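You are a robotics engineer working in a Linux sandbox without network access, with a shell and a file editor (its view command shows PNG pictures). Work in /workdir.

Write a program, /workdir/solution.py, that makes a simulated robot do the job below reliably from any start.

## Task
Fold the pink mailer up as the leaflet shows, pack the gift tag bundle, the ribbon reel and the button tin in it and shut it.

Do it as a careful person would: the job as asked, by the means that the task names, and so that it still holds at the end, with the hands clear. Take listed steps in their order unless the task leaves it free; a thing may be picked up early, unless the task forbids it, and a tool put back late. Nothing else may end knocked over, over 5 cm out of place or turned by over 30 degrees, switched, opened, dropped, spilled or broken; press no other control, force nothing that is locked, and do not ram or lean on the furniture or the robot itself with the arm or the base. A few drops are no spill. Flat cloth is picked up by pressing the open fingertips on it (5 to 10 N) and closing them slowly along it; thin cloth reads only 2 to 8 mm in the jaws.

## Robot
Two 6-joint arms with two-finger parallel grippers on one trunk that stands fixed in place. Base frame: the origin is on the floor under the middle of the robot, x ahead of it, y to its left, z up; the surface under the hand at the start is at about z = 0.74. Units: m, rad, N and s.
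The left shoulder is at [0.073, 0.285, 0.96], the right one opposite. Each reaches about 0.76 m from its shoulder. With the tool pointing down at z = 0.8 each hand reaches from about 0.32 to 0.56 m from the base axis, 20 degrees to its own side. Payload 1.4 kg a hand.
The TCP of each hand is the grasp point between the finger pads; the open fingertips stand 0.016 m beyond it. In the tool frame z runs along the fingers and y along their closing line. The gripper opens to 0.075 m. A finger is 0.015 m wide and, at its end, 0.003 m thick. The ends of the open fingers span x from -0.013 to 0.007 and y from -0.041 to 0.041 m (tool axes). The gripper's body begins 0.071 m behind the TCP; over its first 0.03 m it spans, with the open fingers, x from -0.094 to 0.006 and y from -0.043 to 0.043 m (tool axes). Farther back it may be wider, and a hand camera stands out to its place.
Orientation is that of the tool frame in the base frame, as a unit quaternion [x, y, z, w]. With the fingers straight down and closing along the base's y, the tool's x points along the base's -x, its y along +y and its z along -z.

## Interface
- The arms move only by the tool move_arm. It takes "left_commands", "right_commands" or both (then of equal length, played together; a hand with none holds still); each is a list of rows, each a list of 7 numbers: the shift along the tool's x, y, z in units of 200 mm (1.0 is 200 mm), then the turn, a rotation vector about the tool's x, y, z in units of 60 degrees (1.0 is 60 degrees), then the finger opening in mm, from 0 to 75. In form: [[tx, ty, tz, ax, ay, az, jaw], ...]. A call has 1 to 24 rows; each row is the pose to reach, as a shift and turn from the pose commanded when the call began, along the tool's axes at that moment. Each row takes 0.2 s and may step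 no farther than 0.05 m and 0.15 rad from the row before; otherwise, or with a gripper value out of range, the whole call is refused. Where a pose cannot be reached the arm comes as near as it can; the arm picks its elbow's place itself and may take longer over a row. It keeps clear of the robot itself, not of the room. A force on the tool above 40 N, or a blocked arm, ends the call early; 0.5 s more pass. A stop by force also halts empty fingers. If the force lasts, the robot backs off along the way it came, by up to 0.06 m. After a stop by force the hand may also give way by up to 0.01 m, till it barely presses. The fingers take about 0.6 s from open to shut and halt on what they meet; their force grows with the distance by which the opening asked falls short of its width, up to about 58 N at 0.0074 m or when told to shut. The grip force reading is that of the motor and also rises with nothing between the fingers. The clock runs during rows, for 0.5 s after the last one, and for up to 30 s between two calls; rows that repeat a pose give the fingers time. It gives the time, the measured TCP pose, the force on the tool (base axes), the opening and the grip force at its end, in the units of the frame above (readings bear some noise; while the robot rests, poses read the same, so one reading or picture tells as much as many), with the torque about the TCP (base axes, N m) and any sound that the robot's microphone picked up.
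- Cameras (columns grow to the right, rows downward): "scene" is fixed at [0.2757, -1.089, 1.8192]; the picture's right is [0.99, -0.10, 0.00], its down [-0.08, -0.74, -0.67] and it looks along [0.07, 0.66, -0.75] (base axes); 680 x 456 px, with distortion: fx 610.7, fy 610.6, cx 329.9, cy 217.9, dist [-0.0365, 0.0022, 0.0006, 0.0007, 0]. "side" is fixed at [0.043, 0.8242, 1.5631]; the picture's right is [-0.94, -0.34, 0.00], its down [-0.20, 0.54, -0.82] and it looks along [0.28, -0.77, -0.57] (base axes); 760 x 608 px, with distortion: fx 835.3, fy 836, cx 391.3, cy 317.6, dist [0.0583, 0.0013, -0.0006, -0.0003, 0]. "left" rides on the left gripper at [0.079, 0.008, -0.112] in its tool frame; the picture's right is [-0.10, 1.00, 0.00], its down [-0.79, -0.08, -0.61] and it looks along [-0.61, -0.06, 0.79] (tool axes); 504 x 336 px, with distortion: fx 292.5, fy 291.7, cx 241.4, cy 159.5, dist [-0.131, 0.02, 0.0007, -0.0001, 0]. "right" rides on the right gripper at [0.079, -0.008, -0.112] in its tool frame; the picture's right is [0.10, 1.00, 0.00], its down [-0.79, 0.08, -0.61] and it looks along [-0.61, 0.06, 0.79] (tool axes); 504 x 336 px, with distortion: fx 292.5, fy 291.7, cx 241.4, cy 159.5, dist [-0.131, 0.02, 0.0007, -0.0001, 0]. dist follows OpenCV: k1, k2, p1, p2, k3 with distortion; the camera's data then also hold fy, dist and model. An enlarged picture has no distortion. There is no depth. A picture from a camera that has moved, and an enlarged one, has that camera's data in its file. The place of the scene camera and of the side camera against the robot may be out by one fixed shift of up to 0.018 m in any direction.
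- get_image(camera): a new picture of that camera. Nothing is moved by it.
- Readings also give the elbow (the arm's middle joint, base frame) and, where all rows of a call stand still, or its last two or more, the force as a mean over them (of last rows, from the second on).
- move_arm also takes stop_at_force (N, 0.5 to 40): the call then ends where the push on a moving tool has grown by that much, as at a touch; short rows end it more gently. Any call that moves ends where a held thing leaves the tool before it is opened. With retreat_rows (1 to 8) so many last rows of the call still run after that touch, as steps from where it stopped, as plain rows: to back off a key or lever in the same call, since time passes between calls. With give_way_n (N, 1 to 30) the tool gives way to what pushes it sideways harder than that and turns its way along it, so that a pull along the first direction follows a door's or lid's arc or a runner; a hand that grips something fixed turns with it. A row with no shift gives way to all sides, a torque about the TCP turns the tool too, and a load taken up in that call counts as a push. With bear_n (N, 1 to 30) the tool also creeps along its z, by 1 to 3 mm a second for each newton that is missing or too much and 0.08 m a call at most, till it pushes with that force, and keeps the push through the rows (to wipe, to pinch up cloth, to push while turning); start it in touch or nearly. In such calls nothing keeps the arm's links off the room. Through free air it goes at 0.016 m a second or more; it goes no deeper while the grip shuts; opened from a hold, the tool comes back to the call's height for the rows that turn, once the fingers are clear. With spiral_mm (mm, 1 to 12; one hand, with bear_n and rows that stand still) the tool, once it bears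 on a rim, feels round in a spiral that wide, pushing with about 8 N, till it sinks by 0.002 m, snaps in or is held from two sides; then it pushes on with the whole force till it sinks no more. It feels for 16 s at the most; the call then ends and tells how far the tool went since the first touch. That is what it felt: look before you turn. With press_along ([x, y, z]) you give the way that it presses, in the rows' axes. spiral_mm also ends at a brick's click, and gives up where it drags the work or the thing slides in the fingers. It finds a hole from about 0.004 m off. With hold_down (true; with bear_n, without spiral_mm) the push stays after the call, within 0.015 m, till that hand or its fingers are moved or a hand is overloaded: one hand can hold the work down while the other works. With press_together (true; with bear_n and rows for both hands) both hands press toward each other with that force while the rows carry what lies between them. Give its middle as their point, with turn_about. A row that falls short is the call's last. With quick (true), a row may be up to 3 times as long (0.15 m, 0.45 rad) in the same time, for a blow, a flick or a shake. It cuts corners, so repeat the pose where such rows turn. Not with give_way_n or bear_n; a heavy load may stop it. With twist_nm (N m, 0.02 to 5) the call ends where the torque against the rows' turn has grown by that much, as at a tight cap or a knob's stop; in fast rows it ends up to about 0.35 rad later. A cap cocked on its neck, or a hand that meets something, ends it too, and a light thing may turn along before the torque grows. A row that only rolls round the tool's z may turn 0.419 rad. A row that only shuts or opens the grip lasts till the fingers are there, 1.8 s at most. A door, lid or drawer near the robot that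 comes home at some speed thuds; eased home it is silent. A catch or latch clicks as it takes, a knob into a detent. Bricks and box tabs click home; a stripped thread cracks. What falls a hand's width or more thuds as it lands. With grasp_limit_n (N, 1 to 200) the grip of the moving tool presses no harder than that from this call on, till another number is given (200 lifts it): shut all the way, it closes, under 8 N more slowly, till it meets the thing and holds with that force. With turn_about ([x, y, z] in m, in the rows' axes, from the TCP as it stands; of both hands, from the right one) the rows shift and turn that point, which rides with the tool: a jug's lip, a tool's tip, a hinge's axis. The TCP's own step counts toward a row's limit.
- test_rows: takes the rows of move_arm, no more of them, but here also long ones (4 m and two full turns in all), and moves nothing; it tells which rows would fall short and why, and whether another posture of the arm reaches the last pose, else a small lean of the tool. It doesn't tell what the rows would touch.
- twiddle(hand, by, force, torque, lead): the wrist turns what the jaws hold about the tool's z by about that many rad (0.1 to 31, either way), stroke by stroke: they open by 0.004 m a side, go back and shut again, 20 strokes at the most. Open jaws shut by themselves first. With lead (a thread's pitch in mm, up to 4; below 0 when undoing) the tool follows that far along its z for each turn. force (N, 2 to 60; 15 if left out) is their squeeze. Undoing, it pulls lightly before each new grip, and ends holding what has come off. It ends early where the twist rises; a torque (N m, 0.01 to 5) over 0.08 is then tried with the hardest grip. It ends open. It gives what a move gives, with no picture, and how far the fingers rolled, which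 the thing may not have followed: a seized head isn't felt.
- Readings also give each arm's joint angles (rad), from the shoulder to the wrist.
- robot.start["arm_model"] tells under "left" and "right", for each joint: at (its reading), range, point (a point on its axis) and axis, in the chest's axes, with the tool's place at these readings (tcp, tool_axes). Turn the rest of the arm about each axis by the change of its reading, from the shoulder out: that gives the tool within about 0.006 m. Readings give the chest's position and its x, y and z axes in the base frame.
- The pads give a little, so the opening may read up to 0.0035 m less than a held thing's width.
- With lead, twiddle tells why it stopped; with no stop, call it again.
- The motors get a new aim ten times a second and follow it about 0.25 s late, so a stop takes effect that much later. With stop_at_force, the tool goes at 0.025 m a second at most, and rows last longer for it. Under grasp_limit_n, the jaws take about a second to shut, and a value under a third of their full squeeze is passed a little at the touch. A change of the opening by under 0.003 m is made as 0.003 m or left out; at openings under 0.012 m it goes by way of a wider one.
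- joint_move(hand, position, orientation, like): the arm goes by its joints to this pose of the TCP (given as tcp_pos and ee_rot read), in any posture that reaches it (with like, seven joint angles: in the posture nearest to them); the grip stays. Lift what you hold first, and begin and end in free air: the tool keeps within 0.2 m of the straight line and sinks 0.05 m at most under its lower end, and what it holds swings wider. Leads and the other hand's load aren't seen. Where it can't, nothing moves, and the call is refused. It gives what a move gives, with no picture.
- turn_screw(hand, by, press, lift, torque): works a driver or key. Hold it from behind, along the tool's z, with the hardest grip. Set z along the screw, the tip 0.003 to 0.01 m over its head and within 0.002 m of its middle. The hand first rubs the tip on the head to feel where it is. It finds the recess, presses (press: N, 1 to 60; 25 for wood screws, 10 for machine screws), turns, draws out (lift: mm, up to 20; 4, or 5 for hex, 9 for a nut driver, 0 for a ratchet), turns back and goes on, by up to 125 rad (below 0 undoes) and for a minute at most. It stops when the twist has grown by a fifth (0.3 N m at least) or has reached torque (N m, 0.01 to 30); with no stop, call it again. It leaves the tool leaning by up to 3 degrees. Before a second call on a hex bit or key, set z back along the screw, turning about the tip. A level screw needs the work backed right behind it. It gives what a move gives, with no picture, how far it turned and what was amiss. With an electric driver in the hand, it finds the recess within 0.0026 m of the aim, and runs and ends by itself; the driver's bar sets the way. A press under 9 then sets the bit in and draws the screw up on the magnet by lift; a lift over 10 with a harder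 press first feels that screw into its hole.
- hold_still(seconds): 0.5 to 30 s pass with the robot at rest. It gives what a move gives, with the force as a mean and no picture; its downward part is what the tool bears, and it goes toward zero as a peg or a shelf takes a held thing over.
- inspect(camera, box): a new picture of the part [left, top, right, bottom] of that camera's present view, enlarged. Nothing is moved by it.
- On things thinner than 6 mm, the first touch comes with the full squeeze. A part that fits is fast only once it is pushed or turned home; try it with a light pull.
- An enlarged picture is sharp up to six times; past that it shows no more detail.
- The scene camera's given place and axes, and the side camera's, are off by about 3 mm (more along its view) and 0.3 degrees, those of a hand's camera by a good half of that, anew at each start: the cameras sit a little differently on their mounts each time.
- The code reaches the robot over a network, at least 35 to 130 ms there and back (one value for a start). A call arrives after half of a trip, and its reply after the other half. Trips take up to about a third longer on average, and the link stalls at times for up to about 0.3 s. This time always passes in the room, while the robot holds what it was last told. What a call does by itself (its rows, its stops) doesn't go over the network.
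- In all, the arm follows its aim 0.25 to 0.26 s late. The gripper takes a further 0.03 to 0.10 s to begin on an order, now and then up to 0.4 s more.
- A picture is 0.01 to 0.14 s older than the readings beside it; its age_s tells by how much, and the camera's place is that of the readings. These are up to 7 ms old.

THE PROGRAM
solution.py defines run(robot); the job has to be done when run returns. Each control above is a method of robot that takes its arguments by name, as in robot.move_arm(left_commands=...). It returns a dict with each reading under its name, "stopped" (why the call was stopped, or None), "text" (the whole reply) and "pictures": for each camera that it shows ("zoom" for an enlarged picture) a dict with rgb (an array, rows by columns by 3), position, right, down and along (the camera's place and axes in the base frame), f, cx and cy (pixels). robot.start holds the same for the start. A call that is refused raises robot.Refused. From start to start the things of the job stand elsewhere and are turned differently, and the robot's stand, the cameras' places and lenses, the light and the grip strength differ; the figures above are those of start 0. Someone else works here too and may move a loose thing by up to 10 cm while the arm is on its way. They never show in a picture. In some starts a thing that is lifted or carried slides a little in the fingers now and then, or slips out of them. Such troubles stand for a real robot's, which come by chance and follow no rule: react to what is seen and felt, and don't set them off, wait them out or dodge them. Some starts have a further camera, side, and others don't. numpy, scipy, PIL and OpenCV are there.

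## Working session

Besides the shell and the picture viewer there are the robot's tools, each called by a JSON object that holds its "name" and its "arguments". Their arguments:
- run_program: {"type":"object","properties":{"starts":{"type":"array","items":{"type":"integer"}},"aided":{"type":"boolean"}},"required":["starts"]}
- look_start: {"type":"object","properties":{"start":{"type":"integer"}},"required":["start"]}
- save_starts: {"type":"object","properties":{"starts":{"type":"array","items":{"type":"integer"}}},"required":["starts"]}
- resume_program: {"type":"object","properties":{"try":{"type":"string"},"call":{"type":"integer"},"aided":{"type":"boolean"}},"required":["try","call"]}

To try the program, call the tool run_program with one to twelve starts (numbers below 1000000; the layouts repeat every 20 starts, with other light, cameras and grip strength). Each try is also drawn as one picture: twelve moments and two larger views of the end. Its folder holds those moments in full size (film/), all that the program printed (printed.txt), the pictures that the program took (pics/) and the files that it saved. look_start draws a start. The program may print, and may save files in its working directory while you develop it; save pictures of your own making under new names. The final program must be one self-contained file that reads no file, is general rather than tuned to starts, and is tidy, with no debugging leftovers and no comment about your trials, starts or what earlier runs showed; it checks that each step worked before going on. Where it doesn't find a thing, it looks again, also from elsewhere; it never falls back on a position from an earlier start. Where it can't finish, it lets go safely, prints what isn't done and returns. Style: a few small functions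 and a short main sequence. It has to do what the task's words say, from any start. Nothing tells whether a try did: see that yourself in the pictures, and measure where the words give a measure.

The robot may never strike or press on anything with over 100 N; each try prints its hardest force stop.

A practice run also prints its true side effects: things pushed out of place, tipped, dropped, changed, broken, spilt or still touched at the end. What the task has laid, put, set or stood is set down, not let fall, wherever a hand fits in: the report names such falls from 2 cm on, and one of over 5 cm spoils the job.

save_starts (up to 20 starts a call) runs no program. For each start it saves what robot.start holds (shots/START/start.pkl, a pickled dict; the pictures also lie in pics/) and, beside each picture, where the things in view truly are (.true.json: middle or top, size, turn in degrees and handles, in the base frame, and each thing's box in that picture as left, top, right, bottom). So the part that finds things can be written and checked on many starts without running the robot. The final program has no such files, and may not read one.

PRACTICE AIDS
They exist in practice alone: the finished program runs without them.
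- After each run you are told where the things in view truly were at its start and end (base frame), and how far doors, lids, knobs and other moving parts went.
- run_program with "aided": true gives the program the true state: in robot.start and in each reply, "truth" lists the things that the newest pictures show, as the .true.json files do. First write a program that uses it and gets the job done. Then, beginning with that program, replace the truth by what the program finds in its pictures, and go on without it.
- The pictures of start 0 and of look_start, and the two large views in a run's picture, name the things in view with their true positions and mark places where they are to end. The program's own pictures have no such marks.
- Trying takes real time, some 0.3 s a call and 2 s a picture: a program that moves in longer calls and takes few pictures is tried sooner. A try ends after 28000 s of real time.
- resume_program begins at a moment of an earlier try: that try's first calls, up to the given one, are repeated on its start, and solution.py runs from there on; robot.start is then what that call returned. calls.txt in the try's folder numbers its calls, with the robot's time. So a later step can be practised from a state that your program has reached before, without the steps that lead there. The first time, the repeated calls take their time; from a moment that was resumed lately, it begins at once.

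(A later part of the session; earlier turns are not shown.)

```bash
cd /workdir; cat dev/geo.py; cat dev/pr.sh dev/last.py dev/mont.py; ls dev/old; ls runs | tail -20; cat dev/old/job.py | head -120
```

```text
def line(a,b,r,n): return [[*(np.array(a,float)+(np.array(b,float)-a)*s),r] for s in np.linspace(0,1,n)]
def tool_spheres(jaw,sign):
    S=[]
    for s in(1,-1):
        for z in(1.5,5,9,14,20,27,35,44,54,64,73):
            r=np.interp(z,[0,28,55,75],[3,6.5,15,22])/2;back=np.interp(z,[0,28,55,66,73],[-7.5,-31,-55,-70,-98]);y=s*(jaw/2+r)
            S+=line([6-r,y,-z],[back+r,y,-z],r,int((6-back)/(2.2*r))+2)
    nf=len(S)
    for x in(-82,-57,-31,-6):
        for y in(-30,0,30): S.append([x,y,-95,13])
    S+=line([-44,0,-125],[-44,0,-195],29,4)+[[-84,0,-118,15]]+line([-10,0,-144],[80,8*sign,-144],6,8)+[[88,8*sign,-142,17]]
    return np.array(S)/1000,nf
def spheres(a,q,jaw):
    T,P,A=a.chain(q);T=T@TIP;S,nf=tool_spheres(jaw,a.sign);S[:,:3]=app(T,S[:,:3])
    W=app(T,[-.044,0,-.184]);out=A[4]*np.sign(A[4]@(P[4]-W))
    f=unit(P[2]-P[3])
    E=line(W+out*.045,W+out*.075,0.03,2)+line(P[3]-A[3]*.012,P[3]+A[3]*.012,.034,2)+line(P[3]+f*.04,P[2],.035,7)
    lab=['finger']*nf+['rail']*12+['cyl']*5+['cam']*9+['j5']*2+['j4']*2+['fore']*7
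    return np.vstack([S,E]),lab
def clearance(S1,S2):
    D=np.linalg.norm(S1[:,None,:3]-S2[None,:,:3],axis=2)-S1[:,None,3]-S2[None,:,3]
    i,j=np.unravel_index(D.argmin(),D.shape);return D[i,j],i,j
def panel_dist(S,B,ang):
    out={}
    for n,F in frames(ang).items():
        p=app(inv(B@F),S[:,:3])*1000;poly=np.array(PANELS[n][3],np.float32)
        d=np.array([max(0,-cv2.pointPolygonTest(poly,(float(a),float(b)),True)) for a,b in p[:,:2]])
        out[n]=np.hypot(d,p[:,2]-1.5)-1.5-S[:,3]*1000
    return out
def check(rig,B,poses,ang={},label='',near=12):
    """poses {arm:(T,jaw)}"""
    SS={};s=label
    for a,(T,jaw) in poses.items():
        q,e=a.ik(T,np.radians([-40*a.sign,50,90,40,90,0]),tool=TIP);S,lab=spheres(a,q,jaw);SS[a]=S
        s+=' | %s'%a.side[0].upper()
        if e[0]>.001 or e[1]>.02: s+=' UNREACH(%.0fmm %.0fdeg)'%(e[0]*1e3,np.degrees(e[1]))
        m=np.degrees(np.minimum(q-a.range[:,0],a.range[:,1]-q));
        if m.min()<18: s+=' J%d:%.0f'%(m.argmin()+1,m.min())
        h=(S[:,2]-S[:,3]-.74)*1000;h[:lab.index('rail')//2][:8]=99;k=[i for i in range(len(S)) if lab[i]!='finger'];i=k[h[k].argmin()]
        if h[i]<30: s+=' table:%s %.0f'%(lab[i],h[i])
        d=(np.hypot(np.maximum(S[:,0]-.15,0),np.maximum(np.abs(S[:,2]-.895)-.025,0))-S[:,3])*1000
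        if d.min()<35: s+=' slab:%s %.0f'%(lab[d.argmin()],d.min())
        for n,d in panel_dist(S,B,ang).items():
            i=d.argmin()
            if d[i]<near: s+=' %s:%s@%.0f %.0f'%(n,lab[i],-1000*app(inv(T),S[i,:3])[2],d[i])
    if len(SS)==2:
        d,i,j=clearance(*SS.values());s+=' || arms %.0f %s/%s'%(d*1000,lab[i],lab[j])
    print(s)
def margin(a,T):
    """least joint margin in degrees (negative: beyond), ignoring limits in IK"""
    q0,_=a.ik(T,np.radians([-40*a.sign,50,90,40,90,0]),tool=TIP)
    q,e=a.ik(T,q0,limits=False,tool=TIP)
    if e[0]>.002 or e[1]>.03: return -99
    return np.degrees(np.minimum(q-a.range[:,0],a.range[:,1]-q)).min()
def poly_dist(poly,p):
    a=np.array(poly,float);b=np.roll(a,-1,0);d=b-a
    t=(((p[:,None]-a)*d).sum(2)/(d*d).sum(1).clip(1e-9)).clip(0,1)
    D=np.linalg.norm(p[:,None]-a-t[...,None]*d,axis=2).min(1)
    return np.where(within(poly,p/1000),0,D)
def panel_dist(S,B,ang):
    out={}
    for n,F in frames(ang).items():
        p=app(inv(B@F),S[:,:3])*1000
        out[n]=np.hypot(poly_dist(PANELS[n][3],p[:,:2]),p[:,2]-1.5)-1.5-S[:,3]*1000
    return out
FOOT=.61
def scores(a,T,jaw,B,ang,work=(),other=None,skip=()):
    """named clearances; the work panels may be touched by the fingertip only"""
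    q,e=a.ik(T,np.radians([-40*a.sign,50,90,40,90,0]),tool=TIP)
    if e[0]>.001 or e[1]>.02: return {'ik':-50-np.degrees(e[1])}
    S,lab=spheres(a,q,jaw);lab=np.array(lab);depth=-1000*app(inv(T),S[:,:3])[:,2]
    m=np.degrees(np.minimum(q-a.range[:,0],a.range[:,1]-q));o={'J%d'%(m.argmin()+1):m.min()*1.5-8}
    body=lab!='finger'
    o['table']=((S[:,2]-S[:,3]-.74)*1000)[body].min()-20
    o['slab']=((np.hypot(np.maximum(S[:,0]-.15,0),np.maximum(np.abs(S[:,2]-.895)-.025,0))-S[:,3])*1000).min()-30
    o['leaf']=(((FOOT-S[:,0])*.883+(S[:,2]-.74)*.47-S[:,3])*1000).min()-10
    for n,d in panel_dist(S,B,ang).items():
        if n in skip: continue
        if n in work: d=np.where(depth>12,d+12*(1-depth/60).clip(0),99)
        o[n+':'+lab[d.argmin()]]=d.min()
    if other is not None:
        d,i,j=clearance(S,other);o['arm:'+lab[i]]=d*1000-22
    return o
def worst(o,k=2): return ' '.join('%s=%.0f'%kv for kv in sorted(o.items(),key=lambda kv:kv[1])[:k])
def body(a,T,jaw): return spheres(a,a.ik(T,np.radians([-40*a.sign,50,90,40,90,0]),tool=TIP)[0],jaw)[0]
#!/bin/bash
# compact print of the last (or given) run, dropping settled tray angles
d=$(ls -d /workdir/runs/${1}* | tail -1)
sed -E 's/ [LR](baea|frea|in|ou|to)=(8[4-9]|9[0-5])//g; s/  +/ /g; s/\[ /[/g' $d/printed.txt
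import glob,sys,cv2,numpy as np
sys.path.insert(0,'/workdir/dev')
from mont import mont
d=sorted(glob.glob('/workdir/runs/*'))[-1] if len(sys.argv)<4 else glob.glob('/workdir/runs/'+sys.argv[3]+'*')[0]
f=sorted(glob.glob(d+'/pics/*%s*.png'%sys.argv[1]))[-int(sys.argv[2]):]
g=lambda i:(255*(i/255.)**0.75).astype(np.uint8)
ims=[g(cv2.imread(x)) for x in f];ims=[cv2.resize(i,None,fx=min(600/i.shape[1],450/i.shape[0]),fy=min(600/i.shape[1],450/i.shape[0]),interpolation=cv2.INTER_AREA) for i in ims]
mont(ims,'/tmp/m.png',2 if len(f)<5 else 3,1.0 if len(f)<5 else 0.8,[x.split('/')[-1][:-4] for x in f])
import sys,cv2,numpy as np
def mont(files,out,cols,scale=1.0,labels=None):
    ims=[cv2.imread(f) if isinstance(f,str) else f for f in files]
    h=max(i.shape[0] for i in ims);w=max(i.shape[1] for i in ims)
    rows=(len(ims)+cols-1)//cols
    M=np.zeros((rows*h,cols*w,3),np.uint8)
    for k,i in enumerate(ims):
        i=i.copy()
        if labels: cv2.putText(i,str(labels[k]),(5,20),0,0.7,(0,255,255),2)
        M[k//cols*h:k//cols*h+i.shape[0],k%cols*w:k%cols*w+i.shape[1]]=i
    M=cv2.resize(M,None,fx=scale,fy=scale,interpolation=cv2.INTER_AREA)
    cv2.imwrite(out,M)
if __name__=='__main__':
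    mont(sys.argv[4:],sys.argv[1],int(sys.argv[2]),float(sys.argv[3]),[f.split('/')[-1][:-4] for f in sys.argv[4:]])
a1.py
a2.py
a3.py
a4.py
a5.py
a6.py
a7.py
a8.py
a9.py
b1.py
b2.py
b3.py
b4.py
b5.py
cal.py
core.py
dbg.py
e1.py
e10.py
e2.py
e3.py
e4.py
e5.py
e6.py
e7.py
e8.py
e9.py
f1.py
f2.py
f3.py
f4.py
f5.py
f6.py
f7.py
g1.py
g2.py
g3.py
g4.py
g5.py
g6.py
g7.py
g8.py
g9.py
h1.py
h2.py
h3.py
h3_ok.py
job.py
vis.py
042_start13
043_start13
044_start13
045_start13
046_start13
047_start13
048_start13
049_start13
050_start13
051_start13
052_start13
053_start13
054_start13
055_start13
056_start13
057_start13
058_start13
059_start13
060_start13
061_start13
def turned(arm, yaw=0, ahead=0, inward=0):
    """Fingers down, the wide side turned by yaw from ahead to the other arm, then pointing ahead and to the other arm."""
    return rot(-Y, ahead) @ rot(X, -arm.sign * inward) @ rot(Z, -arm.sign * yaw) @ DOWN


def cs(deg):
    return np.cos(np.radians(deg)), np.sin(np.radians(deg))


def polar(r, deg):
    return r * np.array(cs(deg))


class Job:
    """The mailer's place and folds, and the moves on it. Places are in mm in the mailer's frame, v toward the arm's own side."""

    def at(self, arm, p, yaw=0, ahead=0, inward=0, finger=0):
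        """The tool pose that has the fingertips' middle, or a point so many mm along the jaws from it, at p."""
        mirror = np.array([1, arm.sign, 1]) / 1000
        return self.B @ pose(mirror * p, turned(arm, yaw, ahead, inward)) @ pose(-mirror * Y * finger)

    def park(self, arm):
        return easy(arm, np.array([0.34, self.B[1, 3] / 2 + 0.28 * arm.sign, 0.88]), -30 * arm.sign, 10)

    def wrench(self, T, force, p):
        """The load at the fingertips of the pose T when the tool pushes with force (mailer's axes) through the point p."""
        F = self.B[:3, :3] @ force
        return np.r_[F, np.cross(app(self.B, np.divide(p, 1000)) - T[:3, 3], F)]

    def flip(self, arm, p, yaw, way, side, width, tilt):
        """Starts a fold on the flat blank: one fingertip presses at p, the other takes the panel's edge and swings it up."""
        def place(z, t, w):
            return self.at(arm, (*p, z), yaw, *np.multiply(way, t), finger=side * w / 2)

        def press(T):
            return self.wrench(T, -17 * Z, (p[0], p[1] * arm.sign, 0))
        rig, wide = self.rig, width + 6
        rig.move({arm: [place(60, -4, wide), place(25, -4, wide)]}, jaw={arm: wide}, free=True)
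        self.look([arm])
        rig.move({arm: place(12, -4, wide)})
        rig.settle([arm])
        rig.move({arm: place(2, -4, wide)}, step=0.006)
        rig.move({arm: arm.goal}, push={arm: press(arm.goal)})
        rig.play({arm: [arm.qc] * 2}, {arm: [0, 0]}, grasp_limit_n=9)
        w0 = arm.width
        path = [place(2, t, width - 4) for t in (-2, *range(0, tilt, 3), tilt)]
        rig.move({arm: path}, push={arm: [press(T) for T in path]}, wait=2, grasp_limit_n=13)
        held = arm.width
        print('   flip w %.1f -> %.1f' % (w0, held), rig.reply[arm.side + '_gripper_force'])
        rig.play({arm: [arm.qc]}, {arm: [held + 8]})
        rig.move({arm: [arm.goal, arm.goal @ pose([0, 0, -0.03]), place(70, tilt / 2, width)]}, step=0.02, grasp_limit_n=200)

    def hold(self, arm, p, lean, force=15):
        """Pins the mailer to the table with the shut fingertips."""
        def place(z):
            return self.at(arm, (*p, z), *lean)
        self.rig.move({arm: [place(100), place(35)]}, jaw={arm: 0}, free=True)
        self.rig.move({arm: place(5)}, step=0.006)
        self.rig.move({arm: place(5)}, push={arm: -force * Z})
        where(self.rig, self.B, arm, 'hold')

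    def let_go(self, arm):
        self.rig.move({arm: [pose([0, 0, z]) @ arm.goal for z in (0, 0.015, 0.09)]}, step=0.02)

    def raise_base(self, arm, holder, top=75):
        """Starts the back crease: with the back wall pinned, the base is swung up by the front wall's raised edge."""
        def place(u, z):
            return self.at(arm, (u, 25, z), 90, 10, 30)

        def behind(back, front=27):
            edge = np.array([51.3, 1.5]) + polar(102.6, 180 - back) + polar(53.4, 180 - back - front) + polar(4.5, 270 - back - front)
            return place(*(edge - polar(12, 180 - max(back + front, 73))))
        rig = self.rig
        self.hold(holder, (90, 40), (90, 0, 30))
        rig.move({arm: [place(-114, 70), place(-114, 25)]}, jaw={arm: 0}, free=True)
        rig.move({arm: place(-112, 6)}, step=0.008)
        angles = np.linspace(0, top, 11)
        arc = [behind(a) for a in angles]
        rig.move({arm: arc}, push={arm: [self.B[:3, 0] * f for f in np.interp(angles, (0, 15, 75), (1, 2, 3))]}, step=0.01, wait=8)
        where(rig, self.B, arm, 'pushed')
        back = [pose(self.B[:3, 0] * -0.012) @ T for T in arc[:3:-1]]
        rig.move({arm: back + [self.at(arm, (-75, 70, 150), 90, 5, 35)]}, step=0.02)
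        self.let_go(holder)
        self.angles.update(back=0.65 * (top - 14.5), base=0.65 * (top - 14.5))

    def grip(self, arm, panel, angles, p, heading, face, B=None):
        """The tool pose with the fingers along a panel's two faces, their tips at its flat place p and pointing by heading."""
        z = np.r_[cs(heading), 0] * [1, arm.sign, 1]
        y = -face * arm.sign * Z
        return (self.B if B is None else B) @ frames(angles)[panel] @ pose(np.array([p[0], p[1] * arm.sign, 1.5]) / 1000, np.c_[np.cross(y, z), y, z])

    def on_front(self, arm, front, base=0, B=None):
        return self.grip(arm, 'front', {'front': front, 'base': base}, (-76, 42), -38, -1, B)

    def pinch(self, arm, T, around, out, width):
        """Brings the open fingers from the side out to the pose around, and shuts them on the way to T."""
        rig = self.rig
        rig.move({arm: [pose(out * 0.085) @ around, pose(out * 0.045) @ around]}, jaw={arm: width}, free=True)
        rig.move({arm: around}, step=0.012)
        where(rig, self.B, arm, 'around')
        rig.move({arm: T}, jaw={arm: 0}, step=0.003, wait=3, grasp_limit_n=200)
        where(rig, self.B, arm, 'shut')

    def release(self, arm, out):
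        self.rig.move({arm: arm.goal}, jaw={arm: 22}, wait=1)
        self.rig.move({arm: [pose(out * d) @ arm.goal for d in (0.04, 0.08)]}, step=0.02)

    def slide(self, arm, B):
        """Slides the mailer over the table by a pinched wall."""
        self.rig.move({arm: [T @ inv(self.B) @ arm.goal for T in divide(self.B, [B], 0.02, 0.1)]})
        self.B = B

    def bend(self, arm, pose_at, start, top, brace):
        """Turns a pinched wall from start to top and back to its new rest; the base bears on the table at brace."""
        def load(a, rest):
            moment = 0.0075 * max(0, min(a - rest, 0.32 * a + 10))
            return self.wrench(pose_at(a), -moment / 0.103 * Z, brace) + self.wrench(pose_at(a), -1.5 * Z, np.multiply(brace, [-1, 1, 1]))
        up = np.linspace(start, top, 12)[1:]
        self.rig.move({arm: [pose_at(a) for a in up]}, push={arm: [load(a, 20) for a in up]}, wait=20)
        where(self.rig, self.B, arm, 'bent');print('      turn err',np.degrees(self.B[:3,:3].T@logm(arm.tip()[:3,:3]@arm.goal[:3,:3].T)).round(1),self.rig.reply[arm.side+'_wrist_torque'])
```

```bash
cd /workdir; df -h . | tail -1; du -sh runs; ls runs/061_start13 runs/061_start13/pics | head -40; head -5 runs/061_start13/calls.txt; python3 dev/mont.py /tmp/m.png 2 0.8 shots/3/pics/*_scene.png shots/3/pics/*_side.png $(ls runs/054_start13/pics/*left.png | tail -1) $(ls runs/054_start13/pics/*right.png | tail -1)
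```

```text
/dev/vda        252G  2.3G   79G   3% /
505M	runs
runs/061_start13:
calls.txt
film
film.png
pics
printed.txt
solution.py

runs/061_start13/pics:
364_right.json
364_right.png
366_right.json
366_right.png
368_right.json
368_right.png
370_right.json
370_right.png
372_right.json
372_right.png
374_right.json
374_right.png
376_right.json
376_right.png
378_right.json
378_right.png
380_right.json
380_right.png
382_right.json
382_right.png
383_zoom.json
383_zoom.png
1 1.4 s move_arm
2 2.9 s move_arm
3 3.0 s get_image
4 3.3 s get_image
5 5.8 s move_arm
```

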